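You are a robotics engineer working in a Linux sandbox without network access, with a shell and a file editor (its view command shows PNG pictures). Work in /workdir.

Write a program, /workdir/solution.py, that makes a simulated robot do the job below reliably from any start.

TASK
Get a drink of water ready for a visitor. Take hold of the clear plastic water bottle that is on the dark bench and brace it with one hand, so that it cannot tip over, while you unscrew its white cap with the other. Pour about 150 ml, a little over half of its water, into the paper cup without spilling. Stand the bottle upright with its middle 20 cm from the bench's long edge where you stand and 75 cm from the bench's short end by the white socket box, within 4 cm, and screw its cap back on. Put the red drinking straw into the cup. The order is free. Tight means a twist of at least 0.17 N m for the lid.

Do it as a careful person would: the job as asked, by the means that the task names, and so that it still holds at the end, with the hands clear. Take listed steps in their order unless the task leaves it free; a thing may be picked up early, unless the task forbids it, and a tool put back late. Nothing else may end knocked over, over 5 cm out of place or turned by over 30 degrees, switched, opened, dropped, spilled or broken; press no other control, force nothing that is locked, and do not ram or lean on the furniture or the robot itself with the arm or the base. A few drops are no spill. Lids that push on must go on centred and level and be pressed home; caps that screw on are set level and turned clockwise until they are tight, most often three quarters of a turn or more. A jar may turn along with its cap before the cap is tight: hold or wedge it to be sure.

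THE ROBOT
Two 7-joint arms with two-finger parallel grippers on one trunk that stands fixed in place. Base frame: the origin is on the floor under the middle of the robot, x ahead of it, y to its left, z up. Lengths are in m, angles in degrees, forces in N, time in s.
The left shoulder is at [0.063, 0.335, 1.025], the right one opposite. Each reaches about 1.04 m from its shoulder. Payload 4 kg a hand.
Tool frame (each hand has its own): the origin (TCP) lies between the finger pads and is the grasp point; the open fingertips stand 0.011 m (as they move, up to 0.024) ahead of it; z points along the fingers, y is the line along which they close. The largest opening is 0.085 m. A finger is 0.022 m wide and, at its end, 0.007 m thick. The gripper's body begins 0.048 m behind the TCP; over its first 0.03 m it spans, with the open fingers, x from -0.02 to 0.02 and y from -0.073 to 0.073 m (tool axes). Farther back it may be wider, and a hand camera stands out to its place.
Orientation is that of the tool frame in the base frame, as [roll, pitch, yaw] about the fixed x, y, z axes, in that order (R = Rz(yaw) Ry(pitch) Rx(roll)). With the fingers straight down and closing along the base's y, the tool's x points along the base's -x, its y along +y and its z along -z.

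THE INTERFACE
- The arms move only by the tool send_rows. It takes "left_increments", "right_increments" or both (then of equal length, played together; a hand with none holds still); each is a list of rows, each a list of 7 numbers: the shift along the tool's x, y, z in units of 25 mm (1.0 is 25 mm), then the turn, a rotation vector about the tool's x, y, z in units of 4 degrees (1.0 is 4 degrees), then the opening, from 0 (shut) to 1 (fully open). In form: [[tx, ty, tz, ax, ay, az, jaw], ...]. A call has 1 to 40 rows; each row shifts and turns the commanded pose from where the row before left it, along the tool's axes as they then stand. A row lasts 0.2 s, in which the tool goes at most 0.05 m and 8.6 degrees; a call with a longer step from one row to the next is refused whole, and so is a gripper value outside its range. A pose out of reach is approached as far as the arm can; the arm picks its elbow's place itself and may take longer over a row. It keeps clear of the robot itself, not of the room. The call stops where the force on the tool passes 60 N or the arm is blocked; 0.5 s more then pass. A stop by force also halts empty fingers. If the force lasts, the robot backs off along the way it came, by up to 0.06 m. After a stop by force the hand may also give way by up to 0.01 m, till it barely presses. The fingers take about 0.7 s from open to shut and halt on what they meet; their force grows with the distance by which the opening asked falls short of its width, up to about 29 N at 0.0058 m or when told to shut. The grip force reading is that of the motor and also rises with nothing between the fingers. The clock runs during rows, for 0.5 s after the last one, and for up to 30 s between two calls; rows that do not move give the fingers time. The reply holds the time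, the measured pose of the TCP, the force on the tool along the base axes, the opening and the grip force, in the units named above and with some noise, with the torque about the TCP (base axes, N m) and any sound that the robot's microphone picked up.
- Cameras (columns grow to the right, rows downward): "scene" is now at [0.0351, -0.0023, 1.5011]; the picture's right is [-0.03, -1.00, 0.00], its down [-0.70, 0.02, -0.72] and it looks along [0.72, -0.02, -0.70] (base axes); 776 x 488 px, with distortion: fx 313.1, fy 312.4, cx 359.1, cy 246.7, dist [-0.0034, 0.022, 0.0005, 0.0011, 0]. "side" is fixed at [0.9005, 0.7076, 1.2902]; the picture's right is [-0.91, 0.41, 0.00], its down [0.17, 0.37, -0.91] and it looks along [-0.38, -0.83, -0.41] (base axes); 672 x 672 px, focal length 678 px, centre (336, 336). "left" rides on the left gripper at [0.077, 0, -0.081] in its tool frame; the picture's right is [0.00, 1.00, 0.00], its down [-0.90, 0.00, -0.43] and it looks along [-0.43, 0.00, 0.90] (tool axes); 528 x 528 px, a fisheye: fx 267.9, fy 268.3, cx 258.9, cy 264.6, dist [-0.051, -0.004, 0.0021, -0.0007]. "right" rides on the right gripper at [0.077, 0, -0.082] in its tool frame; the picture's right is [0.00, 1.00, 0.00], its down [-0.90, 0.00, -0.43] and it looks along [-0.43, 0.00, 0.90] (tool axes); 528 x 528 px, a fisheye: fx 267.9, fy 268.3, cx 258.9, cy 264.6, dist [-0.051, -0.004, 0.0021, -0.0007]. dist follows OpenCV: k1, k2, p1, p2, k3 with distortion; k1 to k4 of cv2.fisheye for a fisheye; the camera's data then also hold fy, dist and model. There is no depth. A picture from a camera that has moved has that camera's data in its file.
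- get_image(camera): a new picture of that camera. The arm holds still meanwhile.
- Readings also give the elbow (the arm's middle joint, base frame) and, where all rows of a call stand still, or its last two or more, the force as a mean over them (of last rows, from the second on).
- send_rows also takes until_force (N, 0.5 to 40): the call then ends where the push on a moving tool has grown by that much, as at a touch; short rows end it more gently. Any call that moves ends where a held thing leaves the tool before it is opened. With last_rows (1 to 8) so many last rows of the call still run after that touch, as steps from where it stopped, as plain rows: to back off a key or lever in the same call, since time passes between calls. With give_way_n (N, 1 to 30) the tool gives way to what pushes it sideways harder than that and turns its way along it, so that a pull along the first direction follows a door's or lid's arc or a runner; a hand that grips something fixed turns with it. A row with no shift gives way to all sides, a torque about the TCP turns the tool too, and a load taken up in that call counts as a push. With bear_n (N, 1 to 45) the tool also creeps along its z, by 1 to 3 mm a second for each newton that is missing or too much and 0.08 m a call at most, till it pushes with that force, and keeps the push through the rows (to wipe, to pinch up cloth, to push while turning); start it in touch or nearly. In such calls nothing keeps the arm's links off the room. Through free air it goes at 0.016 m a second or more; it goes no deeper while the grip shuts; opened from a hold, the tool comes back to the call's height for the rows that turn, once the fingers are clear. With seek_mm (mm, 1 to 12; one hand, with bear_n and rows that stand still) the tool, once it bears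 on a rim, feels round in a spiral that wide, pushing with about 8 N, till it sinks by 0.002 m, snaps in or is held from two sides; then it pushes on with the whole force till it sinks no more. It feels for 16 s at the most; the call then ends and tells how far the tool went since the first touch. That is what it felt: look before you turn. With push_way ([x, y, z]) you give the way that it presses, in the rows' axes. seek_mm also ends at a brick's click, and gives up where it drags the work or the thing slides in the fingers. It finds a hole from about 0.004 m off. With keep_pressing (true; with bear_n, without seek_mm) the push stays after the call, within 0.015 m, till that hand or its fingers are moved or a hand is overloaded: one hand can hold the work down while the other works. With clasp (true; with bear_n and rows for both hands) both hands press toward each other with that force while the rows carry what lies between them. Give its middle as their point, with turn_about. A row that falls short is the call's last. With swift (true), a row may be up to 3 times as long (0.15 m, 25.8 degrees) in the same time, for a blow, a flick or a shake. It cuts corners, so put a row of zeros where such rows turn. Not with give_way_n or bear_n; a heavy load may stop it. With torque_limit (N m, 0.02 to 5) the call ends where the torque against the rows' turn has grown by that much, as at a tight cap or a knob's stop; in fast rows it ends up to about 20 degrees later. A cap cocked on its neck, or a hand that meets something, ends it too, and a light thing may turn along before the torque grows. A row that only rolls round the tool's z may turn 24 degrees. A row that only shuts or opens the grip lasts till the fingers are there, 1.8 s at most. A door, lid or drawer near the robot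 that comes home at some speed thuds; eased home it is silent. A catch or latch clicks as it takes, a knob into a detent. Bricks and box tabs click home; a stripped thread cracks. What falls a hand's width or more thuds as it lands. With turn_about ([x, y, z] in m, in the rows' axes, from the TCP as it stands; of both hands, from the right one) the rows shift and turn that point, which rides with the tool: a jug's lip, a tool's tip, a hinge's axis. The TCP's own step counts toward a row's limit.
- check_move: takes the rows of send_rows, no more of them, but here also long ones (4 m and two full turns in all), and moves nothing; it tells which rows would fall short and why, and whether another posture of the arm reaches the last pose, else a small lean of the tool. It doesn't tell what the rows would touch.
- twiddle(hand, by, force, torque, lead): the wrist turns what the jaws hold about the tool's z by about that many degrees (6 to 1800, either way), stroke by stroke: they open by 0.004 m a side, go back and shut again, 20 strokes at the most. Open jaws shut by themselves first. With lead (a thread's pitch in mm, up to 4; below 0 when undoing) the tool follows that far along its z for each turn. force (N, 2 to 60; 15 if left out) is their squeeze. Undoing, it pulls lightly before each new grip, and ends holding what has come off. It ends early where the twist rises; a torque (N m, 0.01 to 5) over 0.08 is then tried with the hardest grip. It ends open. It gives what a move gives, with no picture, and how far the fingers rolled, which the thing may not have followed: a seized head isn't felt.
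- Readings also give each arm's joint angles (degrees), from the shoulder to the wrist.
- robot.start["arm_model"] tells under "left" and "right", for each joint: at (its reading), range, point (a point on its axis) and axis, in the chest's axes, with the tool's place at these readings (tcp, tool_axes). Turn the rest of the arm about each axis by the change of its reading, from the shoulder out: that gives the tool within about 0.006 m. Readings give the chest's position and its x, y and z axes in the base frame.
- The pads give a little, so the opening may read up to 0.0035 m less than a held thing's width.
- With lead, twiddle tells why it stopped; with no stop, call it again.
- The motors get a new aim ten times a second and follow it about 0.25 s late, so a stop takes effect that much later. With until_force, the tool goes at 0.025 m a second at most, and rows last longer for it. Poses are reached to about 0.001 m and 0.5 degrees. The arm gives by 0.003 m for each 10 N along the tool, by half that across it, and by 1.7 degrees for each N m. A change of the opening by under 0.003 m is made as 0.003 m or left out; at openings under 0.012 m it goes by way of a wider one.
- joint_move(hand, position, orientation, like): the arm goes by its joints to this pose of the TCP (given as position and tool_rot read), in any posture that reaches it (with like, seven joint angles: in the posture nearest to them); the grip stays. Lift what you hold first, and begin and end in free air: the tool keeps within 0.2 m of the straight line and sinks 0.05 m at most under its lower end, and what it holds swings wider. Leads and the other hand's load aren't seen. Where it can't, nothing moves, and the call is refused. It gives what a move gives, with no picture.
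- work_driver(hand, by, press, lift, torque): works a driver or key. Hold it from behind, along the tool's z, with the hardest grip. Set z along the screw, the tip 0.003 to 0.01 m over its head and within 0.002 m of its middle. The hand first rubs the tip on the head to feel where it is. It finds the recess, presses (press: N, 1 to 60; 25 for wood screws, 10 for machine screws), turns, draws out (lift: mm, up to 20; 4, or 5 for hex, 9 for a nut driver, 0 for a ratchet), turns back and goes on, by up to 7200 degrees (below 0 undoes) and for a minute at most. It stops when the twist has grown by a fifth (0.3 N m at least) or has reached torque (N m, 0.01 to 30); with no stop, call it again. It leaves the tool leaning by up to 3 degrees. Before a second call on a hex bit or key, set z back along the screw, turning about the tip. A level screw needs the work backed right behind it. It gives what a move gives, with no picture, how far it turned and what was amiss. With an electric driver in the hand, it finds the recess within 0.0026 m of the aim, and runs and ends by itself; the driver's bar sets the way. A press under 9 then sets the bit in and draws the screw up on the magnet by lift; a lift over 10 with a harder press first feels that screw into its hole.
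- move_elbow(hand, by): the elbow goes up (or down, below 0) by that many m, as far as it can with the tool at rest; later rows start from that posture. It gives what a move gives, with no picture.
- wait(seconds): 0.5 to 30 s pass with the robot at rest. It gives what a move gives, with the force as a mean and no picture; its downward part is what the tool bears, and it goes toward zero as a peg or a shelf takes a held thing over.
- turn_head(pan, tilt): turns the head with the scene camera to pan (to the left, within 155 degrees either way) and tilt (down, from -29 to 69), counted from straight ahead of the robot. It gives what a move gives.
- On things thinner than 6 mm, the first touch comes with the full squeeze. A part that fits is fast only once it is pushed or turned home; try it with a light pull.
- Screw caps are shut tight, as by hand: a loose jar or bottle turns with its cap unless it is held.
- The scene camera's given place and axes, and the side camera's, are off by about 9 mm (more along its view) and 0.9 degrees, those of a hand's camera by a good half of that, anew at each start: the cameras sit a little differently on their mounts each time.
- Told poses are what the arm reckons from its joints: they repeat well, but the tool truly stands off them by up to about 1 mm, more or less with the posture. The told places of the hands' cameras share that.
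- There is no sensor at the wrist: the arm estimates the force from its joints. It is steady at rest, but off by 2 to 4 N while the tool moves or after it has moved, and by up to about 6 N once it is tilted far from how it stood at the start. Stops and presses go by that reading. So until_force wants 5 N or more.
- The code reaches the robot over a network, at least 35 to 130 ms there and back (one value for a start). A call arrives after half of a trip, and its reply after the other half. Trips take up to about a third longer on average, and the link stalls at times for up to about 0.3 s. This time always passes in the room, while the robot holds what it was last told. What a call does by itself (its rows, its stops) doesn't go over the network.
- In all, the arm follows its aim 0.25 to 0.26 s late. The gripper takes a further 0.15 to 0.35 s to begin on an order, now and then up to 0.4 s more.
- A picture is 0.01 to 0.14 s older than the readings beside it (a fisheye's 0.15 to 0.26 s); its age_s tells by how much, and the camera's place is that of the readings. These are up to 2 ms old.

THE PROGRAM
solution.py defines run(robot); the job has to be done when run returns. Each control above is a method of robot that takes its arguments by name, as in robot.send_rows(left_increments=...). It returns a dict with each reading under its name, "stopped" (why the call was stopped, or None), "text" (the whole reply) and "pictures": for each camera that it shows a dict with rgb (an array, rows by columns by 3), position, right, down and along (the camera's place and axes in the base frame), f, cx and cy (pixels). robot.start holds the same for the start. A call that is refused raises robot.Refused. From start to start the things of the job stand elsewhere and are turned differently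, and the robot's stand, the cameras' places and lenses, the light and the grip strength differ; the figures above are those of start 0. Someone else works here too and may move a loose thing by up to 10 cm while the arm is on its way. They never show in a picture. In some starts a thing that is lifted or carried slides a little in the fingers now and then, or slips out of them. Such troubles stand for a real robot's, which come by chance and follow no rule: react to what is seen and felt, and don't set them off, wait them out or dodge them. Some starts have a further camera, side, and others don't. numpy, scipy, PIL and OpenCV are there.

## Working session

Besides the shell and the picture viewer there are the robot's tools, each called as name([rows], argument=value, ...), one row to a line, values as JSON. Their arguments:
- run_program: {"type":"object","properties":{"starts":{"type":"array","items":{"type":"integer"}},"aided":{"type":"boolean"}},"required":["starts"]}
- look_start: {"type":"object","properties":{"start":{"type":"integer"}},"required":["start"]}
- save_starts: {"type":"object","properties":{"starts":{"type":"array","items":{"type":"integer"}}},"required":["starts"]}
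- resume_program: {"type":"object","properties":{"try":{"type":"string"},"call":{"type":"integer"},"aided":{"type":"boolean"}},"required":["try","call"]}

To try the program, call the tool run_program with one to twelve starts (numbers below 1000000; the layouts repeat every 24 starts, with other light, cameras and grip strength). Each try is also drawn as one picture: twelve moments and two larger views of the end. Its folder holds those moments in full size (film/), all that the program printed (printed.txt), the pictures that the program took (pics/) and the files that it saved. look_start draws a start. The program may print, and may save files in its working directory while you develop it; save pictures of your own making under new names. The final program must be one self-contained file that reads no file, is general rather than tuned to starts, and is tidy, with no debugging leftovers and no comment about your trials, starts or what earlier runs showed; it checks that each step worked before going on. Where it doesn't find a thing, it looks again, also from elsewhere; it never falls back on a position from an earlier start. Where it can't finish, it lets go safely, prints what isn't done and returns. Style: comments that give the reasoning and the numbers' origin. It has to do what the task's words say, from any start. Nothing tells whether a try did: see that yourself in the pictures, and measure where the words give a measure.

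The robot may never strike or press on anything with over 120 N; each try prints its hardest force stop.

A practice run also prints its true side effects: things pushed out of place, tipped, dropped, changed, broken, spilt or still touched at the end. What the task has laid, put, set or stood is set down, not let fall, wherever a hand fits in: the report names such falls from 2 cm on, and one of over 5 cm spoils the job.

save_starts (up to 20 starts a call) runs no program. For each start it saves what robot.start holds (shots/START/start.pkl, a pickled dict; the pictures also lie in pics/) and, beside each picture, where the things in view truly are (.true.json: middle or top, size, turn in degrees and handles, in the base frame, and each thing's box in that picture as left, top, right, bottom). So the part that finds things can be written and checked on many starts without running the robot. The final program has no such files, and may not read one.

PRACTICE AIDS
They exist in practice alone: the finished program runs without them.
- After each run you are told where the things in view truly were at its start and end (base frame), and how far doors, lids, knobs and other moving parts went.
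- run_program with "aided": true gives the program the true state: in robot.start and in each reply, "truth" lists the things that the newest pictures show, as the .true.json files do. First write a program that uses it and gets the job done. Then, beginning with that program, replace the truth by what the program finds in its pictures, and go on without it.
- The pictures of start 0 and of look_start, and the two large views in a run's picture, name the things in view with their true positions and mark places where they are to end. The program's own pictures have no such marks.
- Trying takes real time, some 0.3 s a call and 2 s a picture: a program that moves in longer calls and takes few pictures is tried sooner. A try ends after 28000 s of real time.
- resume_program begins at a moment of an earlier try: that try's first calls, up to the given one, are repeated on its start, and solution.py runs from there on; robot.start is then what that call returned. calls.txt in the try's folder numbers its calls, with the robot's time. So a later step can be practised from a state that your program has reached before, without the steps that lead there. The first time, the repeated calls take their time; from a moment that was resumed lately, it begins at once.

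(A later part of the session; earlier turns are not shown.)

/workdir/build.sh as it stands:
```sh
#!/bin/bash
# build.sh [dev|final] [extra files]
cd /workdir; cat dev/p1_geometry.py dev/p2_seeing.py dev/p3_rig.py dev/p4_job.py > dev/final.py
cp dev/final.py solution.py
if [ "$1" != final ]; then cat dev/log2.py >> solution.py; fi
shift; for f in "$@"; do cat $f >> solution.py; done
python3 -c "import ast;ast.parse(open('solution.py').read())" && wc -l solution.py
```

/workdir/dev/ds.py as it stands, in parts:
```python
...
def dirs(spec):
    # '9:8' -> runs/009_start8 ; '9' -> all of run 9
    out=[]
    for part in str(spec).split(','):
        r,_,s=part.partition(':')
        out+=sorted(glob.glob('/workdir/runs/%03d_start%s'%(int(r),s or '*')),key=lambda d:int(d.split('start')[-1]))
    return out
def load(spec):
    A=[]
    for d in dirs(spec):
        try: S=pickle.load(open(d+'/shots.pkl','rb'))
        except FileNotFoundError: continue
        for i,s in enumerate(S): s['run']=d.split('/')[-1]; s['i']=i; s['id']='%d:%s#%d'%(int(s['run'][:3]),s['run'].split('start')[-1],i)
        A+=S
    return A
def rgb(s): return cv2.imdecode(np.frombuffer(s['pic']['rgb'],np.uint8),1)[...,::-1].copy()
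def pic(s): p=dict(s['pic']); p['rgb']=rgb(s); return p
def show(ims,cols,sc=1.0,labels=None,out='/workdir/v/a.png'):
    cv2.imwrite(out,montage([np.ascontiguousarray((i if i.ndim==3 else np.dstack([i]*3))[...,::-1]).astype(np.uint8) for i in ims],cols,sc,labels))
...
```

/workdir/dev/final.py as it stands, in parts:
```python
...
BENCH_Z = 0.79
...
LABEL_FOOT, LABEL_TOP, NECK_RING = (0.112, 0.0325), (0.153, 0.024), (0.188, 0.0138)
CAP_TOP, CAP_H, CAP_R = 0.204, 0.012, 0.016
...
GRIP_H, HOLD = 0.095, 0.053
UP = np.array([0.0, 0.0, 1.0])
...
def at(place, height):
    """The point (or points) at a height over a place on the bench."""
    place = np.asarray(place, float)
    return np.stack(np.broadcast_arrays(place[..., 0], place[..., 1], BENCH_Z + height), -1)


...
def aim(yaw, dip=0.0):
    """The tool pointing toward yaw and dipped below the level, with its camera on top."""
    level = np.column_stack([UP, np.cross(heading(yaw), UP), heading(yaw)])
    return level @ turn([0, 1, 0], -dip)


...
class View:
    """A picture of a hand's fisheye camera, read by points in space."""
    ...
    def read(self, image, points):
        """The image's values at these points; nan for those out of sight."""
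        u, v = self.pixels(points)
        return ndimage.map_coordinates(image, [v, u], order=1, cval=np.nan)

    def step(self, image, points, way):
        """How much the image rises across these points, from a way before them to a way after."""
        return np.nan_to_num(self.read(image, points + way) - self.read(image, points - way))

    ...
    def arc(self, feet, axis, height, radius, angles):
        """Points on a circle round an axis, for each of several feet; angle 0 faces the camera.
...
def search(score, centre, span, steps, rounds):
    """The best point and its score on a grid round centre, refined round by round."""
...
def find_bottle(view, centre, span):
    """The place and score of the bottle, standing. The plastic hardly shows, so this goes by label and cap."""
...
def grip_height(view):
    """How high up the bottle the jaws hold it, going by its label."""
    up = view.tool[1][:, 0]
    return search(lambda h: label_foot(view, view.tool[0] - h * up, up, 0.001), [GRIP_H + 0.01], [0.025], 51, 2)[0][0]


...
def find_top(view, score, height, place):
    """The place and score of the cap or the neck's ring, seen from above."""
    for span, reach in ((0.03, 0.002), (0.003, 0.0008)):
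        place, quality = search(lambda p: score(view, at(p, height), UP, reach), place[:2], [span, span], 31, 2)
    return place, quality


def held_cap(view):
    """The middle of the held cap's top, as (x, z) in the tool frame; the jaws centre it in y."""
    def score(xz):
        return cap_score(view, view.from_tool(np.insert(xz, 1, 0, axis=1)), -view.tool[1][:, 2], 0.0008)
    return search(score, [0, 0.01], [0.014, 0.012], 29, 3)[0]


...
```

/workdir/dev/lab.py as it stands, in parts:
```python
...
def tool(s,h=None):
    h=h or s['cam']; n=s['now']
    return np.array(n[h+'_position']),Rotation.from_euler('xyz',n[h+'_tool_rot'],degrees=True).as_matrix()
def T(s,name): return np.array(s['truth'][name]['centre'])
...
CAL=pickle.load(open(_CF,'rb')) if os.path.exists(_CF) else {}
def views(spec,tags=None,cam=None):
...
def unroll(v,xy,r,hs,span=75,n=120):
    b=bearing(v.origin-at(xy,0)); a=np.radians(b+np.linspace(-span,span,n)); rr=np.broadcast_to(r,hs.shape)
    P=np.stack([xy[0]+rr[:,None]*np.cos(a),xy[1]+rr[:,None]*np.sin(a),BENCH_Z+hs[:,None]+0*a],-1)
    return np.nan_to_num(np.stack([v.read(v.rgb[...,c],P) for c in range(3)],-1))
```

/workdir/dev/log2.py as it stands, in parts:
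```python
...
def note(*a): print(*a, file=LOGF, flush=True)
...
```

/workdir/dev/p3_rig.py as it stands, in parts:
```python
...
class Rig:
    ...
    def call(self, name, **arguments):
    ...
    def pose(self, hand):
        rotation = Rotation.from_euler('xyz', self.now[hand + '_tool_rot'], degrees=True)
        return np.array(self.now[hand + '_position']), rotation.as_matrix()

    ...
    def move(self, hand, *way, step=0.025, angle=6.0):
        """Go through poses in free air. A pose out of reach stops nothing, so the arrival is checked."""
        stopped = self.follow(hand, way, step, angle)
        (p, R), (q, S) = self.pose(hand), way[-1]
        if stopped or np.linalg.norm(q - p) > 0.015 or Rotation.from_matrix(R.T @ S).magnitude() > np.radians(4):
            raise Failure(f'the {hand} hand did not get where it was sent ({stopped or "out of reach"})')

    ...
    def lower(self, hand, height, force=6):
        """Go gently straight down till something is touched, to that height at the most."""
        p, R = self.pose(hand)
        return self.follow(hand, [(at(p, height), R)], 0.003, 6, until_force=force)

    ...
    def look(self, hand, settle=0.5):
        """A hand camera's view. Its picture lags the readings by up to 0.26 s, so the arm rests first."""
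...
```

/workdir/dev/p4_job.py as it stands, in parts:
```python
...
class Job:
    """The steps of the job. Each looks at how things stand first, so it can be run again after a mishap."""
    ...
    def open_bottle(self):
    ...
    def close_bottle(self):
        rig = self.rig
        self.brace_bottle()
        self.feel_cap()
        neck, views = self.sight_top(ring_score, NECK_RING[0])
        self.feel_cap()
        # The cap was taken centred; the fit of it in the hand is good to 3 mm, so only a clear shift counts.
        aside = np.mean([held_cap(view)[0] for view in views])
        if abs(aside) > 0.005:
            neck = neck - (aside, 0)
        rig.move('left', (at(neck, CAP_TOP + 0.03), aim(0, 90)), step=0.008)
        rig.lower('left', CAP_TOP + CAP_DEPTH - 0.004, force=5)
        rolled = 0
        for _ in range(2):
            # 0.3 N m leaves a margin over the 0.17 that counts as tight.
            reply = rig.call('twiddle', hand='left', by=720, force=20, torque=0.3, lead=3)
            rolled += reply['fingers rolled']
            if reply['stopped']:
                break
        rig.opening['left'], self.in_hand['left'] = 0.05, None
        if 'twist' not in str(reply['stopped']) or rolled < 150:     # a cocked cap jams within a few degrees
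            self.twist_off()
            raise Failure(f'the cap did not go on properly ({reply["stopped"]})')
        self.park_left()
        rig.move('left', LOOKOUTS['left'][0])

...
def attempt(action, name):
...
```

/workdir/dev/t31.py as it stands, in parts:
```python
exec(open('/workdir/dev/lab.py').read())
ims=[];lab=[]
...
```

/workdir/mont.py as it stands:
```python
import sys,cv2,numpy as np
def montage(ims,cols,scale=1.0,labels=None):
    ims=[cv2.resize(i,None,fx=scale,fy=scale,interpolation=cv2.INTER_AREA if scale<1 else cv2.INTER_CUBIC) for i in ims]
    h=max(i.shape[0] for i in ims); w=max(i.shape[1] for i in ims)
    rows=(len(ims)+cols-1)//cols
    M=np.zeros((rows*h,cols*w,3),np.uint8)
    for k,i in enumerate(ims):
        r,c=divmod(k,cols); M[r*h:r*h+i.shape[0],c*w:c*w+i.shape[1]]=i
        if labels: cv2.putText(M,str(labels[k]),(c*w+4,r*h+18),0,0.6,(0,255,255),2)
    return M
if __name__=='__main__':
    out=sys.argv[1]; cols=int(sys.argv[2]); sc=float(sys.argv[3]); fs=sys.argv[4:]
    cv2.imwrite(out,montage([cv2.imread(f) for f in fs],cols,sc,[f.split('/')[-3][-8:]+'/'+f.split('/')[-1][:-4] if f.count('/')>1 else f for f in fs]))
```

resume_program(try="017_start48", call=40, aided=true)

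```text
start 48: the program ran to its end; ended at 97 s after 26 calls; force stops 0; side effects: none; picture: runs/023_start48/film.png
truly, at the start (base frame, m): water bottle middle [0.845, -0.024, 0.89], turned -137.0 degrees; paper cup middle [0.771, -0.191, 0.846], turned -167.0 degrees; demo bench top [1.04, 0.09, 0.79], turned -90.0 degrees; drinking straw middle [0.76, 0.137, 0.793], turned 0.0 degrees
truly, at the end (base frame, m): water bottle middle [0.71, 0.363, 0.89], turned -97.0 degrees; paper cup middle [0.771, -0.191, 0.846], turned -167.0 degrees; demo bench top [1.04, 0.09, 0.79], turned -90.0 degrees; drinking straw middle [0.76, 0.137, 0.793], turned 0.0 degrees; lid middle [0.71, 0.363, 0.988], turned -97.0 degrees; sponge middle [0.96, -0.37, 0.806]; hex key middle [0.97, -0.03, 0.792], turned -10.0 degrees; button middle [1.047, -0.23, 0.811], slid to -0.0 (shut 0.0, open 0.002); locating pin middle [0.998, 0.053, 0.845], turned -90.0 degrees; locating pin middle [0.998, 0.071, 0.845], turned -90.0 degrees; pin block middle [0.98, 0.08, 0.803], turned -90.0 degrees; locating pin middle [0.998, 0.089, 0.845], turned -90.0 degrees; locating pin middle [0.998, 0.107, 0.845], turned -90.0 degrees; small checkered flag middle [0.984, -0.527, 0.937], turned 90.0 degrees; flag cloth middle [1.026, -0.509, 0.968], its own corners [[0.985, -0.523, 0.949], [1.059, -0.485, 0.889], [1.066, -0.573, 0.94], [0.988, -0.52, 1.05]], 37% lying open; turntable plate middle [1.16, -0.23, 0.831], turned to 0.0 degrees (shut 0.0, open 360.0)
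truly, parts that move: turntable plate turns from 0 (shut) to 360 (open) degrees: 0 at the start, 0 to 0 on the way, 0 at the end; button slides from 0 (shut) to 2 (open) mm: -0 at the start, -0 to -0 on the way, -0 at the end
```

resume_program(try="017_start48", call=122, aided=true)

```text
start 48: the program ran to its end; ended at 244 s after 26 calls; force stops 0; side effects: water/cap is still touched; picture: runs/024_start48/film.png
truly, at the start (base frame, m): water bottle middle [0.845, -0.024, 0.89], turned -137.0 degrees; paper cup middle [0.771, -0.191, 0.846], turned -167.0 degrees; demo bench top [1.04, 0.09, 0.79], turned -90.0 degrees; drinking straw middle [0.76, 0.137, 0.793], turned 0.0 degrees
truly, at the end (base frame, m): water bottle middle [0.708, 0.361, 0.89], turned -88.0 degrees; paper cup middle [0.771, -0.191, 0.846], turned -167.0 degrees; demo bench top [1.04, 0.09, 0.79], turned -90.0 degrees; drinking straw middle [0.76, 0.137, 0.793], turned 0.0 degrees; lid middle [0.687, 0.461, 1.013], turned 83.0 degrees; sponge middle [0.96, -0.37, 0.806]; hex key middle [0.97, -0.03, 0.792], turned -10.0 degrees; button middle [1.047, -0.23, 0.811], slid to -0.0 (shut 0.0, open 0.002); locating pin middle [0.998, 0.053, 0.845], turned -90.0 degrees; locating pin middle [0.998, 0.071, 0.845], turned -90.0 degrees; pin block middle [0.98, 0.08, 0.803], turned -90.0 degrees; folded cleaning cloth middle [1.0, 0.52, 0.8], turned -90.0 degrees; locating pin middle [0.998, 0.089, 0.845], turned -90.0 degrees; flag desk stand middle [0.98, 0.3, 0.806], turned -90.0 degrees; locating pin middle [0.998, 0.107, 0.845], turned -90.0 degrees; small checkered flag middle [0.984, -0.527, 0.937], turned 90.0 degrees
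truly, parts that move: turntable plate turns from 0 (shut) to 360 (open) degrees: 0 at the start, 0 to 0 on the way, 0 at the end; button slides from 0 (shut) to 2 (open) mm: -0 at the start, -0 to -0 on the way, -0 at the end
```

```bash
cd /workdir && python3 - <<'EOF'
import sys; sys.path.insert(0,'dev')
from ds import *
A=load('23,24'); show([rgb(s)[60:420,80:440] for s in A],4,0.9,[s['id'] for s in A])
EOF
```

```text
(no output)
```

View /workdir/v/a.png

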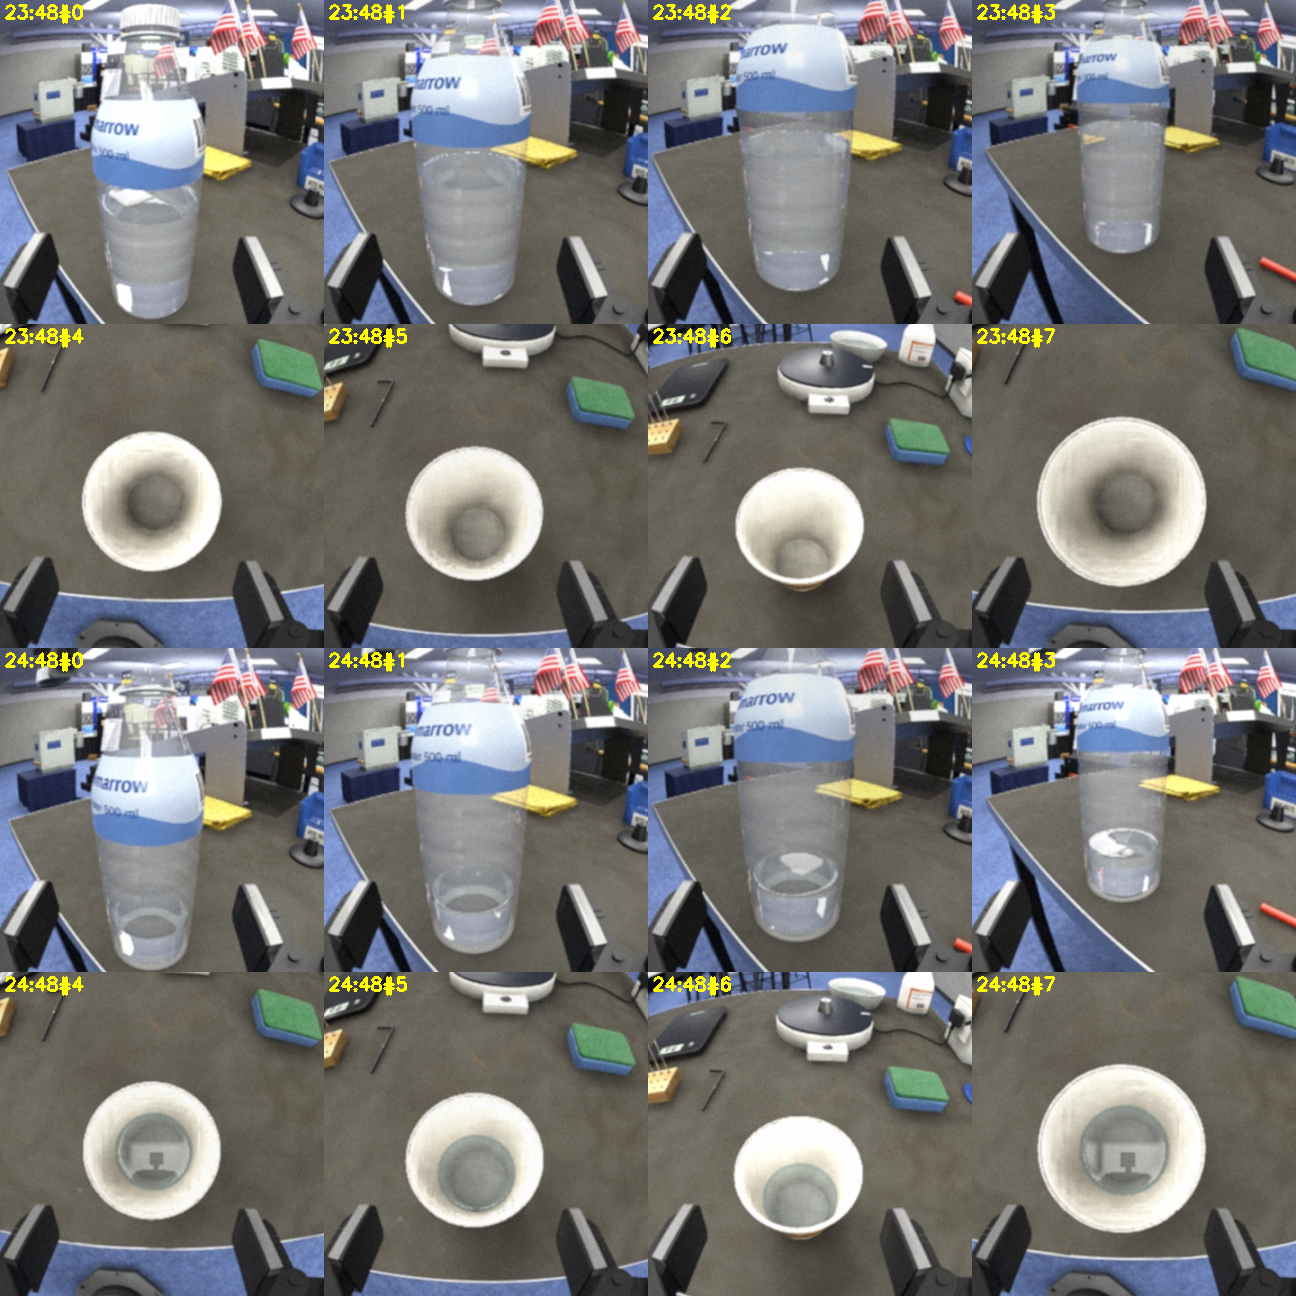

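```bash
cd /workdir && cat > dev/t32.py <<'EOF'
exec(open('/workdir/dev/lab.py').read())
list(views('17:48'))
off,bal=CAL['017_start48','right'][:2]
def V(spec,ids): return [(s,View(pic(s),tool(s),off,bal)) for s in load(spec) if s['i'] in ids]
def circ(vs,img,sign,angles,reach=0.0007):
    def score(P):
        out=0
        for s,v in vs:
            feet=np.column_stack([P[:,0],P[:,1],BENCH_Z+P[:,2]])
            pts,outw,sq=v.arc(feet,UP,0,P[:,3][:,None,None],angles(s))
            out=out+np.tanh(sign*v.step(img(v),pts,reach*outw)/0.2).mean(axis=1)
        return out/len(vs)
    return score
full=lambda s:np.arange(0,360,10) if s['i']!=6 else np.arange(110,251,10)
for spec in ('23:48','24:48'):
    vs=V(spec,(4,5,6,7))
    r=search(circ(vs,lambda v:v.light/3,-1,lambda s:np.arange(0,360,10)),[0.771,-0.191,0.11,0.045],[0.005,0.005,0.008,0.003],11,4); print(spec,'lip outer',r)
    c=r[0][:2]
    if spec=='24:48': print('water',search(circ(vs,lambda v:v.light-2*v.blue,1,full),[*c,0.053,0.035],[0.002,0.002,0.015,0.004],(5,5,31,17),4))
    else: print('floor',search(circ(vs,lambda v:v.light,-1,full),[*c,0.007,0.030],[0.002,0.002,0.012,0.004],(5,5,25,17),4))
ims=[]
for spec in ('23:48','24:48'):
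  for s,v in V(spec,(0,1,2,3)):
    b=T(s,'water bottle'); hs=np.arange(0.12,-0.005,-0.00025)
    b=find_bottle(v,b,(0.006,0.006))[0]; print(s['id'],b,T(s,'water bottle'))
    im=unroll(v,b[:2],0.031,hs,span=80,n=160).astype(np.uint8).copy()
    im=np.clip((im.astype(float)-60)*1.8,0,255).astype(np.uint8)
    for h in np.arange(0,0.121,0.005):
        y=int((0.12-h)/0.00025); cv2.line(im,(0,y),(8,y),(255,255,0),1); cv2.line(im,(78,y),(82,y),(255,255,0),1); cv2.putText(im,'%d'%round(h*1000),(10,y+3),0,0.3,(255,255,0))
    ims.append(im)
show(ims,8,1.0)
EOF
python3 dev/t32.py
```

```text
23:48 lip outer (array([ 0.7693, -0.1922,  0.1109,  0.0456]), np.float32(0.69412035))
floor (array([ 0.7703, -0.1926,  0.0091,  0.0257]), np.float32(0.17243643))
24:48 lip outer (array([ 0.7693, -0.1921,  0.111 ,  0.0455]), np.float32(0.6920522))
water (array([ 0.7691, -0.1917,  0.0529,  0.0344]), np.float32(0.76654))
23:48#0 [0.7105 0.3605] [0.71  0.363 0.89 ]
23:48#1 [0.711  0.3608] [0.71  0.363 0.89 ]
23:48#2 [0.7108 0.3593] [0.71  0.363 0.89 ]
23:48#3 [0.7042 0.353 ] [0.71  0.363 0.89 ]
24:48#0 [0.7082 0.3587] [0.708 0.361 0.89 ]
24:48#1 [0.7082 0.3583] [0.708 0.361 0.89 ]
24:48#2 [0.7087 0.3592] [0.708 0.361 0.89 ]
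24:48#3 [0.7058 0.3565] [0.708 0.361 0.89 ]
```

View /workdir/v/a.png

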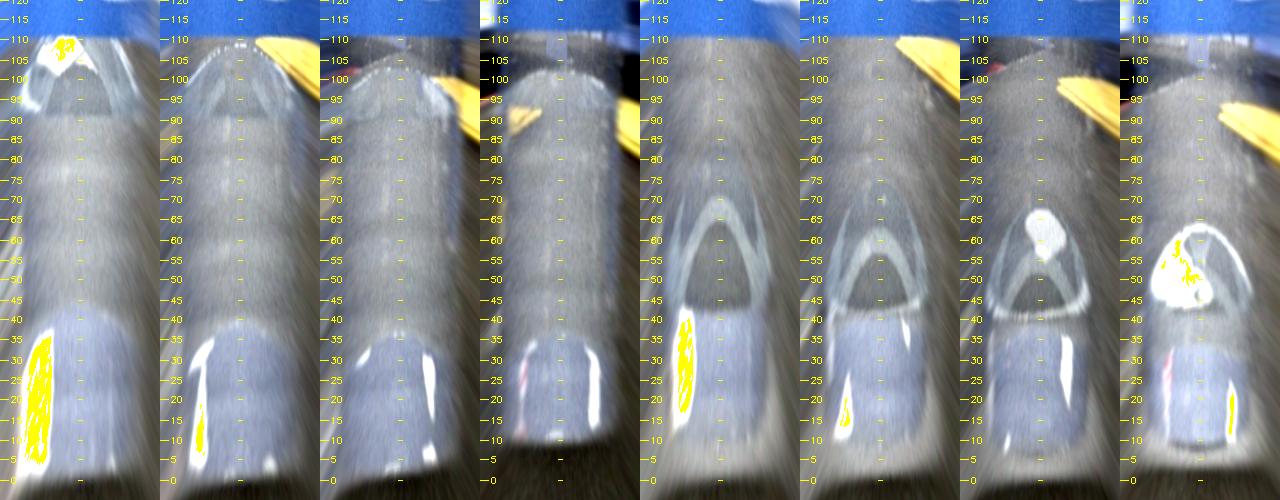

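```bash
cd /workdir && cat > dev/t33.py <<'EOF'
import sys,re; sys.path.insert(0,'/workdir/dev')
from ds import *
for d in dirs(sys.argv[1]):
    L=open(d+'/log.txt').read().split('\n')
    k=[i for i,l in enumerate(L) if 'twidd l close_bottle' in l]
    if not k: continue
    k=k[0]
    P=lambda l:np.array(eval(re.search(r'(\[[^\]]*\]) q',l).group(1)))
    over,touch,end=P(L[k-2]),P(L[k-1]),P(L[k])
    S=[s for s in pickle.load(open(d+'/shots.pkl','rb')) if s['tag']=='sight_top<close_bottle']
    tr=S[-1]['truth'].get('water bottle')
    caps=[]
    for s in S:
        if 'lid' in s['fresh']:
            from scipy.spatial.transform import Rotation
            R=Rotation.from_euler('xyz',s['now']['left_tool_rot'],degrees=True).as_matrix()
            caps.append(R.T@(np.array(s['truth']['lid']['centre'])-s['now']['left_position']))
    hc=[l.split('held_cap')[1] for l in L[k-9:k] if 'held_cap' in l]
    print(d[-11:],'touch-bottle',np.round(1000*(touch[:2]-tr['centre'][:2]),1) if tr else '', 'tilt',tr and tr['tilt'],'cap in hand',np.round(1000*np.mean(caps,0),1) if caps else '','z %.4f end %.4f'%(touch[2],end[2]),np.round(1000*(end-touch)[:2],1),'stop' if 'stopped' in L[k-1] else 'NOSTOP',re.search('rolled: \S*',L[k]).group(0), S[-1]['truth']['lid']['tilt'] if tr else '')
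EOF
python3 dev/t33.py 16,17,20
```

```text
/016_start8 touch-bottle [-0.3  1.8] tilt 0 cap in hand [ 0.  -0.2  7. ] z 1.0041 end 1.0001 [-0.4 -0.5] stop rolled: 415.0 0
016_start18 touch-bottle [0.  1.2] tilt 0 cap in hand [-0.3 -0.2 16. ] z 1.0075 end 1.0048 [-0.4 -0.2] stop rolled: 251.0 1
016_start19 touch-bottle [1.1 1.3] tilt 0 cap in hand [ 0.1 -0.  15.1] z 1.0120 end 1.0081 [-1.2 -0.6] stop rolled: 440.0 1
016_start20 touch-bottle [-0.6 -2.1] tilt 0 cap in hand [-0.3  0.  15.9] z 1.0132 end 1.0129 [-2.4 -1.2] stop rolled: 430.0 0
016_start21 touch-bottle [-1.1  0.9] tilt 0 cap in hand [ 0.2  0.1 13.4] z 1.0031 end 0.9999 [ 0.2 -1. ] NOSTOP rolled: 250.0 0
016_start22 touch-bottle [-0.8  0. ] tilt 0 cap in hand [ 0.5  0.5 14.8] z 1.0065 end 1.0039 [ 0.1 -0.5] stop rolled: 250.0 1
016_start23 touch-bottle [ 0.5 -0.9] tilt 0 cap in hand [ 0.9  0.1 15.4] z 1.0070 end 1.0037 [-0.8  0.2] stop rolled: 250.0 0
017_start48 touch-bottle [ 0.4 -0.7] tilt 0 cap in hand [-0.8 -0.1 15.9] z 1.0074 end 1.0051 [ 0.  -1.6] stop rolled: 250.0 1
017_start49 touch-bottle [-0.9 -0.6] tilt 0 cap in hand [ 0.5  0.1 16.2] z 1.0130 end 1.0087 [0.2 0.9] stop rolled: 405.0 1
017_start50 touch-bottle [ 0.5 -0.1] tilt 0 cap in hand [-0.2 -0.1 16. ] z 1.0127 end 1.0058 [-1.4  0.4] stop rolled: 405.0 0
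017_start51 touch-bottle [0.4 0.7] tilt 0 cap in hand [-1.1 -0.1 16. ] z 1.0075 end 1.0041 [-0.2 -0.8] stop rolled: 251.0 0
017_start52 touch-bottle [0.4 0.3] tilt 0 cap in hand [-0.5 -0.2 13.8] z 1.0056 end 1.0028 [-0.5 -0.2] stop rolled: 251.0 0
017_start53 touch-bottle [ 0.  -0.5] tilt 0 cap in hand [-0.5  0.2 15.8] z 1.0071 end 1.0051 [ 0.2 -0.5] stop rolled: 260.0 0
017_start54 touch-bottle [ 0.1 -0.8] tilt 0 cap in hand [ 0.1  0.  14.6] z 1.0066 end 1.0043 [-0.4  0.7] stop rolled: 251.0 0
017_start55 touch-bottle [-0.6 -0.1] tilt 0 cap in hand [ 0.6 -0.3 12.7] z 1.0043 end 1.0020 [0.3 0.2] stop rolled: 250.0 0
017_start57 touch-bottle [ 1.7 -0.6] tilt 0 cap in hand [ 0.3 -0.4  9.8] z 1.0072 end 1.0044 [-0.6  1.5] stop rolled: 405.0 1
017_start58 touch-bottle [-0.3 -0.4] tilt 0 cap in hand [-0.5 -0.2 15.3] z 1.0118 end 1.0077 [ 0.3 -0.3] stop rolled: 430.0 0
017_start59 touch-bottle [0.4 0.1] tilt 0 cap in hand [ 0.9  0.1 15.8] z 1.0079 end 1.0048 [-1.2 -1.1] stop rolled: 430.0 0
017_start60 touch-bottle [0.  0.1] tilt 0 cap in hand [ 0.   0.1 15. ] z 1.0051 end 1.0014 [ 0.3 -0.5] stop rolled: 250.0 0
020_start61 touch-bottle  tilt None cap in hand  z 1.0026 end 0.9993 [-0.8 -0.5] stop rolled: 250.0 
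020_start62 touch-bottle  tilt None cap in hand  z 1.0090 end 1.0066 [0.4 0.7] stop rolled: 405.0 
020_start63 touch-bottle  tilt None cap in hand  z 1.0068 end 1.0043 [-1.2  0.4] stop rolled: 260.0 
020_start64 touch-bottle  tilt None cap in hand  z 1.0070 end 1.0041 [ 0.6 -0.2] stop rolled: 250.0 
020_start65 touch-bottle  tilt None cap in hand  z 1.0130 end 1.0094 [-1.2  0. ] stop rolled: 405.0 
020_start80 touch-bottle  tilt None cap in hand  z 1.0064 end 1.0036 [ 1.3 -0.8] stop rolled: 260.0 
020_start84 touch-bottle  tilt None cap in hand  z 1.0076 end 1.0051 [-0.7 -0.2] stop rolled: 250.0 
020_start87 touch-bottle  tilt None cap in hand  z 1.0069 end 1.0046 [ 0.5 -1.3] stop rolled: 250.0 /workdir/dev/t33.py:19: SyntaxWarning: invalid escape sequence '\S'
  print(d[-11:],'touch-bottle',np.round(1000*(touch[:2]-tr['centre'][:2]),1) if tr else '', 'tilt',tr and tr['tilt'],'cap in hand',np.round(1000*np.mean(caps,0),1) if caps else '','z %.4f end %.4f'%(touch[2],end[2]),np.round(1000*(end-touch)[:2],1),'stop' if 'stopped' in L[k-1] else 'NOSTOP',re.search('rolled: \S*',L[k]).group(0), S[-1]['truth']['lid']['tilt'] if tr else '')
```

```bash
cd /workdir && sed -i "s/rig.lower('left', CAP_TOP + CAP_DEPTH - 0.004, force=5)/rig.lower('left', CAP_TOP, force=5)/" dev/p4_job.py && cat > dev/x_cap.py <<'EOF'

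def resumed(robot, held=True, cap=True):
    job=Job(robot); rig=job.rig
    job.edge,job.end=0.66,-0.60; job.cup=np.array([0.771,-0.191]); job.straw=np.array([[0.76,0.025,0.7935],[0.76,0.25,0.7935]])
    cal=pickle.load(open('/workdir/dev/cal.pkl','rb')) if False else CALS
    rig.cameras={h:[np.array(c) for c in cal[h]] for h in cal}
    if held:
        rig.opening['right']=HOLD; job.in_hand['right']='bottle'; job.bottle=rig.pose('right')[0][:2]
        job.grip_reading=grip_height(rig.look('right'))
    if cap:
        rig.opening['left']=0.0; job.in_hand['left']='cap'
    return job
def _run(robot):
    job=resumed(robot); rig=job.rig
    top=Job.sight_top; OFF=[np.zeros(2)]
    def sight_top(self,score,height):
        p,v=top(self,score,height)
        if score is ring_score: p=p+OFF[0]; OFF[0]=np.zeros(2)
        return p,v
    Job.sight_top=sight_top
    for off in OFFSETS:
        OFF[0]=np.array(off)/1000; note('#### offset',off)
        for k in range(3):
            if attempt(job.close_bottle,'closing %s'%(off,)): break
            attempt(job.recover,'recovering')
        rig.look('left'); print(off,'tries',k+1,TRUTH['lid']['centre'],TRUTH['lid']['tilt'],TRUTH['water bottle']['centre'])
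        job.open_bottle()
EOF
python3 - <<'EOF'
import pickle
C=pickle.load(open('/workdir/dev/cal.pkl','rb'))
open('/workdir/dev/x_cal48.py','w').write('\nCALS=%r\n'%{h:[[float(x) for x in c] for c in C['017_start48',h][:2]] for h in ('left','right')})
EOF
echo "OFFSETS=[(2.5,0),(0,-2.5),(-3.5,0),(0,3.5),(5,0),(0,5)]" > dev/x_o.py; ./build.sh dev dev/x_cal48.py dev/x_cap.py dev/x_o.py
```

```text
1252 solution.py
```

resume_program(try="017_start48", call=122, aided=true)

```text
start 48: the program crashed; ended at 324 s after 28 calls; force stops 0; side effects: water is still touched; picture: runs/025_start48/film.png
truly, at the start (base frame, m): water bottle middle [0.845, -0.024, 0.89], turned -137.0 degrees; paper cup middle [0.771, -0.191, 0.846], turned -167.0 degrees; demo bench top [1.04, 0.09, 0.79], turned -90.0 degrees; drinking straw middle [0.76, 0.137, 0.793], turned 0.0 degrees
truly, at the end (base frame, m): water bottle middle [0.707, 0.359, 0.891], turned -88.0 degrees; paper cup middle [0.771, -0.191, 0.846], turned -167.0 degrees; demo bench top [1.04, 0.09, 0.79], turned -90.0 degrees; drinking straw middle [0.76, 0.137, 0.793], turned 0.0 degrees; flag desk stand middle [0.98, 0.3, 0.806], turned -90.0 degrees; flag desk stand middle [0.975, 0.21, 0.806], turned -90.0 degrees; lid middle [0.963, 0.171, 0.8], turned -142.0 degrees; folded cleaning cloth middle [1.0, 0.52, 0.8], turned -90.0 degrees; locating pin middle [0.998, 0.107, 0.845], turned -90.0 degrees; pin block middle [0.98, 0.08, 0.803], turned -90.0 degrees; locating pin middle [0.998, 0.089, 0.845], turned -90.0 degrees; nut middle [1.095, 0.278, 0.798], turned 0.0 degrees; bolt middle [1.115, 0.315, 0.803], turned 0.0 degrees; parts bin middle [1.115, 0.3, 0.822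], turned -90.0 degrees
(2.5, 0) tries 1 [0.963, 0.171, 0.8] 163 [0.708, 0.36, 0.891]
Traceback (most recent call last):
  File "solution.py", line 1219, in run
    try: _run(robot)
         ~~~~^^^^^^^
  File "solution.py", line 1251, in _run
    job.open_bottle()
    ~~~~~~~~~~~~~~~^^
  File "solution.py", line 828, in open_bottle
    self.twist_off()
    ~~~~~~~~~~~~~~^^
  File "solution.py", line 803, in twist_off
    raise Failure(f'the cap did not come off ({reply["stopped"]})')
<run_path>.Failure: the cap did not come off (it turns too hard, or the strokes slip, at about 0.51 N m)
```

```bash
cd /workdir && grep -E "####|twidd|close_bottle .*stopped|heard|Error|Failure" runs/025_start48/log.txt | sed -e 's/q \[.*\] F/F/' -e 's/stopped in row.*/STOP/' | cut -c1-220
```

```text
#### offset (2.5, 0)
 12 232.4 send_ l close_bottle [0.7118, 0.3602, 1.0132] F [0.0, -0.9, 0.6] w 0.0312 33.6 STOP
 13 264.6 twidd l close_bottle [0.7114, 0.3605, 1.012] F [0.1, -1.8, -0.4] w 0.0468 0.1 heard: thud | fingers rolled: 161.0 | strokes: 4 | stopped: the twist at the wrist rose to the torque asked for
 28 323.9 twidd l twist_off [0.7071, 0.3587, 1.0041] F [0.9, 0.8, -0.4] w 0.0391 0.0 fingers rolled: -169.0 | strokes: 4 | stopped: it turns too hard, or the strokes slip, at about 0.51 N m
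    raise Failure(f'the cap did not come off ({reply["stopped"]})')
<run_path>.Failure: the cap did not come off (it turns too hard, or the strokes slip, at about 0.51 N m)
```

```bash
cd /workdir && cat > dev/t34.py <<'EOF'
exec(open('/workdir/dev/lab.py').read())
for spec in ('16:8','17:57','17:55','16:21'):
    out=[]
    for s in load(spec):
        if 'lid' in s['fresh'] and s['now']['left_grip_width']<0.034 and 'straw' not in s['tag']:
            p,R=tool(s,'left'); out.append('%d %s %s'%(s['i'],s['tag'].split('<')[-1],np.round(1000*R.T@(T(s,'lid')-p),1)))
    print(spec,out)
EOF
python3 dev/t34.py; grep -B4 -A3 "twidd l twist" runs/016_start8/log.txt | sed -e 's/q \[.*\] F/F/' | cut -c1-220;  grep -h "held_cap" runs/016_start8/log.txt runs/017_start57/log.txt runs/017_start55/log.txt runs/017_start48/log.txt runs/017_start49/log.txt runs/016_start21/log.txt
cat > dev/x_seek.py <<'EOF'
def _run(robot):
    job=resumed(robot); rig=job.rig
    neck,views=job.sight_top(ring_score,NECK_RING[0]); print('neck',neck,TRUTH['water bottle']['centre'])
    for off in OFFSETS:
        n=neck+np.array(off)/1000
        rig.move('left',(at(n,CAP_TOP+0.03),aim(0,90)),step=0.008)
        rig.lower('left',CAP_TOP,force=5); a=rig.pose('left')[0]; t=rig.now['t']
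        r=rig.call('send_rows',left_increments=[[0]*7]*3,bear_n=10,seek_mm=5); b=rig.pose('left')[0]
        extra=[l for l in r['text'].split('\n') if not l.startswith(('t:','left_','right_','chest','head'))]
        rig.look('right')
        print(off,'touch',np.round(1000*(a[:2]-neck),1),a[2],'end',np.round(1000*(b[:2]-neck),1),b[2],'%.0fs'%(r['t']-t),extra,r['left_contact_force'],TRUTH['water bottle']['centre'],TRUTH['water bottle']['tilt'],TRUTH['lid']['centre'],TRUTH['lid']['tilt'])
        rig.move('left',(at(b,CAP_TOP+0.03),aim(0,90)),step=0.005)
    print([k for k in r])
EOF
echo "OFFSETS=[(0,0),(2.5,0),(0,-2.5),(-3.5,0),(0,3.5),(5,0),(0,5),(0,0)]" > dev/x_o.py; ./build.sh dev dev/x_cal48.py dev/x_cap.py dev/x_o.py dev/x_seek.py
```

```text
16:8 ['14 pour [ 0.3 -0.2  6.9]', '15 pour [ 0.4 -0.2  7. ]', '16 pour [ 0.4 -0.2  6.9]', '17 pour [ 0.4 -0.2  7. ]', '18 pour [ 0.4 -0.2  6.9]', '19 pour [ 0.4 -0.3  6.8]', '20 pour [ 0.5 -0.2  6.9]', '21 pour [ 0.5 -0.2  6.8]', '22 pour [ 0.4 -0.2  6.9]', '23 pour [ 0.5 -0.1  6.9]', '24 pour [ 0.5 -0.2  6.9]', '25 pour [ 0.5 -0.2  6.9]', '26 pour [ 0.5 -0.2  6.9]', '27 pour [ 0.5 -0.2  6.9]', '28 pour [ 0.5 -0.1  6.8]', '29 close_bottle [ 0.5 -0.   6.8]', '30 close_bottle [ 0.5 -0.1  6.7]', '31 close_bottle [ 0.5 -0.   6.8]', '32 close_bottle [ 0.5 -0.1  6.8]', '33 close_bottle [ 0.5 -0.1  6.8]', '34 close_bottle [ 0.5 -0.   7. ]', '35 close_bottle [-0.5 -0.3  7. ]']
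17:57 ['14 pour [-0.3  1.9  9.8]', '15 pour [-0.4  1.8  9.7]', '16 pour [-0.4  1.8  9.7]', '17 pour [-0.4  1.8  9.8]', '18 pour [-0.4  1.8  9.7]', '19 pour [-0.4  1.8  9.7]', '20 pour [-0.4  1.8  9.7]', '21 pour [-0.4  1.8  9.7]', '22 pour [-0.4  1.8  9.7]', '23 pour [-0.4  1.8  9.7]', '24 pour [-0.3  1.8  9.7]', '25 pour [-0.3  1.8  9.8]', '26 pour [-0.3  1.8  9.8]', '27 pour [-0.3  1.8  9.8]', '28 pour [-0.3  1.8  9.8]', '29 close_bottle [-0.3  1.8  9.7]', '30 close_bottle [-0.2  1.9  9.8]', '31 close_bottle [-0.3  1.8  9.7]', '32 close_bottle [-0.3  1.8  9.8]', '33 close_bottle [-0.3  1.8  9.8]', '34 close_bottle [1.8 0.3 9.6]', '35 close_bottle [-1.3 -1.1  9.9]']
17:55 ['16 pour [ 0.7  0.  13. ]', '17 pour [ 0.7  0.  13. ]', '18 pour [ 0.7 -0.1 13. ]', '19 pour [ 0.7 -0.1 13. ]', '20 pour [ 0.7 -0.1 13. ]', '21 pour [ 0.7 -0.1 13. ]', '22 pour [ 0.7  0.  13. ]', '23 pour [ 0.7  0.  13. ]', '24 pour [ 0.7 -0.1 13. ]', '25 pour [ 0.7 -0.1 13. ]', '26 pour [ 0.7  0.  13. ]', '27 pour [ 0.7  0.  13. ]', '28 pour [ 0.7 -0.1 13. ]', '29 pour [ 0.7  0.  13. ]', '30 pour [ 0.7  0.  13. ]', '31 pour [ 0.7 -0.1 13. ]', '32 close_bottle [ 0.7 -0.1 13. ]', '33 close_bottle [ 0.7 -0.1 13. ]', '34 close_bottle [ 0.7 -0.1 13. ]', '35 close_bottle [ 0.8  0.  12.9]', '36 close_bottle [ 0.8  0.  13.1]', '37 close_bottle [ 0.8 -0.1 13.1]', '38 close_bottle [ 0.3 -0.3 13. ]', '39 close_bottle [ 0.9 -0.3 12.3]']
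16:21 ['15 pour [ 0.6 -0.1 15.4]', '16 pour [ 0.6 -0.1 15.3]', '17 pour [ 0.5 -0.2 15.3]', '18 pour [ 0.6 -0.1 15.4]', '19 pour [ 0.6 -0.1 15.3]', '20 pour [ 0.6  0.1 15.2]', '21 pour [ 0.6  0.1 15.2]', '22 pour [ 0.6  0.1 15.2]', '23 pour [ 0.6  0.1 15.2]', '24 pour [ 0.6  0.1 15.2]', '25 pour [ 0.6 -0.  15.2]', '26 pour [ 0.6  0.1 15.2]', '27 pour [ 0.6  0.1 15.2]', '28 pour [ 0.6 -0.  15.2]', '29 pour [ 0.7  0.1 15.2]', '30 pour [ 0.7  0.1 15.2]', '31 pour [ 0.7  0.1 15.2]', '32 close_bottle [ 0.6 -0.  15.2]', '33 close_bottle [ 0.7  0.1 15.2]', '34 close_bottle [ 0.7  0.2 15.2]', '35 close_bottle [ 0.6 -0.  15.2]', '36 close_bottle [ 0.7  0.1 15.2]', '37 close_bottle [ 0.7  0.1 15.3]', '38 close_bottle [ 0.8  0.1 13.1]', '39 close_bottle [-0.4  0.1 13.7]']
 47 pic 13 left sight_top<open_bottle tle[0.677, 0.363, 0.891]/0 cup[0.693, -0.074, 0.846]/0 raw[0.71, 0.137, 0.793]/90 lid[0.677, 0.363, 0.989]/0
      > find_top (([0.6766, 0.3638]), np.float32(0.7274069))
 48 80.2 send_ l sight_top [0.6776, 0.36, 1.0262] F [-0.7, 0.3, 0.1] w 0.0505 0.1 
 49 81.7 send_ l open_bottle [0.6759, 0.3634, 1.0042] F [0.4, -1.1, -0.6] w 0.0505 0.1 
 50 107.5 twidd l twist_off [0.6761, 0.363, 1.0123] F [-0.3, -0.2, 0.1] w 0.0313 27.5 fingers rolled: -350.0 | strokes: 3 | stopped: it has come off its thread and is still held
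 51 108.7 send_ l twist_off [0.6763, 0.363, 1.027] F [0.3, -0.1, -0.5] w 0.0313 27.3 
 52 109.5 send_ l park_left [0.6761, 0.3631, 1.0292] F [0.6, 0.6, 0.0] w 0.0313 28.1 
 53 114.6 send_ l park_left [0.6565, 0.4633, 1.0292] F [-0.1, 0.1, 0.5] w 0.0313 27.9 
      > held_cap [-0.0019  0.0029]
      > held_cap [0.0002 0.0016]
      > held_cap [-0.0012  0.0038]
      > held_cap [-0.0037  0.0044]
      > held_cap [-0.0007  0.0079]
      > held_cap [-0.0007  0.009 ]
      > held_cap [-0.0024  0.0096]
      > held_cap [-0.0044  0.0108]
      > held_cap [-0.0002  0.0106]
      > held_cap [-0.0019  0.011 ]
      > held_cap [-0.003  0.009]
      > held_cap [0.0008 0.0067]
1265 solution.py
```

resume_program(try="017_start48", call=122, aided=true)

```text
start 48: the program ran to its end; ended at 387 s after 58 calls; force stops 0; side effects: water is still touched; water/cap is still touched; picture: runs/026_start48/film.png
truly, at the start (base frame, m): water bottle middle [0.845, -0.024, 0.89], turned -137.0 degrees; paper cup middle [0.771, -0.191, 0.846], turned -167.0 degrees; demo bench top [1.04, 0.09, 0.79], turned -90.0 degrees; drinking straw middle [0.76, 0.137, 0.793], turned 0.0 degrees
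truly, at the end (base frame, m): water bottle middle [0.706, 0.36, 0.891], turned -87.0 degrees; paper cup middle [0.771, -0.191, 0.846], turned -167.0 degrees; demo bench top [1.04, 0.09, 0.79], turned -90.0 degrees; drinking straw middle [0.76, 0.137, 0.793], turned 0.0 degrees; lid middle [0.716, 0.358, 1.003], turned 79.0 degrees; flag desk stand middle [0.98, 0.3, 0.806], turned -90.0 degrees; flag desk stand middle [0.975, 0.21, 0.806], turned -90.0 degrees; folded cleaning cloth middle [1.0, 0.52, 0.8], turned -90.0 degrees; locating pin middle [0.998, 0.107, 0.845], turned -90.0 degrees; pin block middle [0.98, 0.08, 0.803], turned -90.0 degrees; locating pin middle [0.998, 0.089, 0.845], turned -90.0 degrees; nut middle [1.095, 0.278, 0.798], turned 0.0 degrees; bolt middle [1.115, 0.315, 0.803], turned 0.0 degrees; locating pin middle [0.998, 0.071, 0.845], turned -90.0 degrees; parts bin middle [1.115, 0.3, 0.822], turned -90.0 degrees; locating pin middle [0.998, 0.053, 0.845], turned -90.0 degrees
992] 1
(0, -2.5) touch [ 0.2 -2.4] 1.0132 end [-1.   2.2] 1.0077 10s ["left joints allow a turn about the tool's z of: [180.0, -180.0]", 'the left tool went since the first touch: [-0.0012, 0.0051, -0.0054]', 'stopped in row 3 (left hand): it sank and bears again, or is held from two sides; the commanded pose is now the measured one'] [-0.1, -1.1, -0.5] [0.707, 0.36, 0.891] 1 [0.707, 0.362, 0.992] 1
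(-3.5, 0) touch [-3.3 -0.1] 1.0131 end [-0.1  1.4] 1.0078 8s ["left joints allow a turn about the tool's z of: [180.0, -180.0]", 'the left tool went since the first touch: [0.003, 0.0012, -0.0055]', 'stopped in row 3 (left hand): it sank and bears again, or is held from two sides; the commanded pose is now the measured one'] [0.0, 0.0, 1.7] [0.707, 0.36, 0.891] 1 [0.708, 0.361, 0.992] 1
(0, 3.5) touch [0.7 3.8] 1.0132 end [ 0.1 -2.2] 1.0075 9s ["left joints allow a turn about the tool's z of: [180.0, -180.0]", 'the left tool went since the first touch: [-0.0003, -0.0052, -0.0057]', 'stopped in row 3 (left hand): it sank and bears again, or is held from two sides; the commanded pose is now the measured one'] [-1.1, 1.6, -0.2] [0.707, 0.359, 0.891] 1 [0.708, 0.358, 0.992] 1
(5, 0) touch [4.7 0.3] 1.0128 end [ 9.4 -0.9] 1.0131 17s ["left joints allow a turn about the tool's z of: [180.0, -180.0]", 'the left tool went since the first touch: [0.005, -0.0013, 0.0001]'] [-1.8, 2.5, 7.9] [0.707, 0.357, 0.891] 1 [0.718, 0.359, 0.997] 1
(0, 5) touch [-0.   5.2] 1.0149 end [4.9 6.6] 1.015 17s ["left joints allow a turn about the tool's z of: [180.0, -180.0]", 'the left tool went since the first touch: [0.0052, 0.0016, 0.0001]'] [-4.6, 2.4, 9.7] [0.709, 0.357, 0.891] 2 [0.713, 0.367, 0.999] 1
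(0, 0) touch [ 0.2 -0.5] 1.0076 end [ 5.7 -1.9] 1.0076 17s ["left joints allow a turn about the tool's z of: [180.0, -180.0]", 'the left tool went since the first touch: [0.0054, -0.0012, 0.0002]'] [-4.4, 1.8, 7.3] [0.71, 0.358, 0.891] 2 [0.714, 0.358, 0.992] 2
['stopped', 'text', 't', 'left_position', 'left_tool_rot', 'left_contact_force', 'left_mean force', 'left_ft_torque', 'left_grip_width', 'left_grasp_force', 'left_joint angles', 'left_elbow', 'right_position', 'right_tool_rot', 'right_contact_force', 'right_mean force', 'right_ft_torque', 'right_grip_width', 'right_grasp_force', 'right_joint angles', 'right_elbow', "left joints allow a turn about the tool's z of", 'the left tool went since the first touch', 'chest position', 'chest axes', 'head pan, tilt', 'truth', 'pictures']
```

```bash
cd /workdir && head -3 runs/026_start48/printed.txt | cut -c1-460; cat > dev/t35.py <<'EOF'
exec(open('/workdir/dev/lab.py').read())
R={}
for s,v in views('16,17','sight_top','left'):
    b=T(s,'water bottle'); k=s['tag'].split('<')[-1]
    c=find_top(v,cap_score,CAP_TOP,b)[1]; r=find_top(v,ring_score,NECK_RING[0],b)[1]
    R.setdefault(k,[]).append((c,r,c-r))
for k in R: a=np.array(R[k]); print(k,len(a),a.min(0),a.mean(0),a.max(0))
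E=[]
for s,v in views('16,17','sight_top','left'):
    if 'close' in s['tag'] and 'lid' in s['fresh']:
        p,Rr=tool(s,'left'); t=Rr.T@(T(s,'lid')-p); E.append(1000*(held_cap(v)-(t[0],t[2]-0.006)))
E=np.array(E).reshape(-1,2,2).mean(1); print(E.T)
EOF
python3 dev/t35.py
```

```text
neck [0.7088 0.3599] [0.708, 0.361, 0.891]
(0, 0) touch [-0. -0.] 1.0079 end [-1.7 -5.1] 1.008 17s ["left joints allow a turn about the tool's z of: [180.0, -190.0]", 'the left tool went since the first touch: [-0.0016, -0.0048, 0.0002]'] [2.5, 5.6, 7.1] [0.707, 0.357, 0.891] 1 [0.706, 0.355, 0.992] 1
(2.5, 0) touch [2.9 0.2] 1.015 end [-1.6  1.2] 1.0077 16s ["left joints allow a turn about the tool's z of: [180.0, -180.0]", 'the left tool went since the first touch: [-0.0044, 0.0009, -0.0071]', 'stopped in row 3 (left hand): it sank and bears again, or is held from two sides; the commanded pose is now the measured one'] [1.8, 0.4, -0.1] [0.707, 0.36, 0.891] 1 [0.706, 0.361, 0.992] 1
open_bottle 38 [0.5397 0.1436 0.3773] [0.6957 0.1696 0.5261] [0.7731 0.1988 0.6012]
close_bottle 38 [ 0.3218  0.4351 -0.2632] [ 0.4095  0.5728 -0.1633] [ 0.5186  0.6711 -0.0346]
[[-0.8424 -2.4099 -2.3284 -0.6201 -1.323   2.215  -3.169  -2.6908 -1.5548 -2.6807 -2.3414 -1.7081 -2.7881 -1.9719 -1.2655 -2.7024 -1.6748 -2.1402 -2.1226]
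 [ 1.2386  1.4274  0.2321 -0.4258  0.4577 -1.9427  1.65    0.2411  0.6077  0.6189  0.573   0.2469  1.0576  1.6393  1.8262  0.3443  1.9399  0.2006  0.0938]]
```

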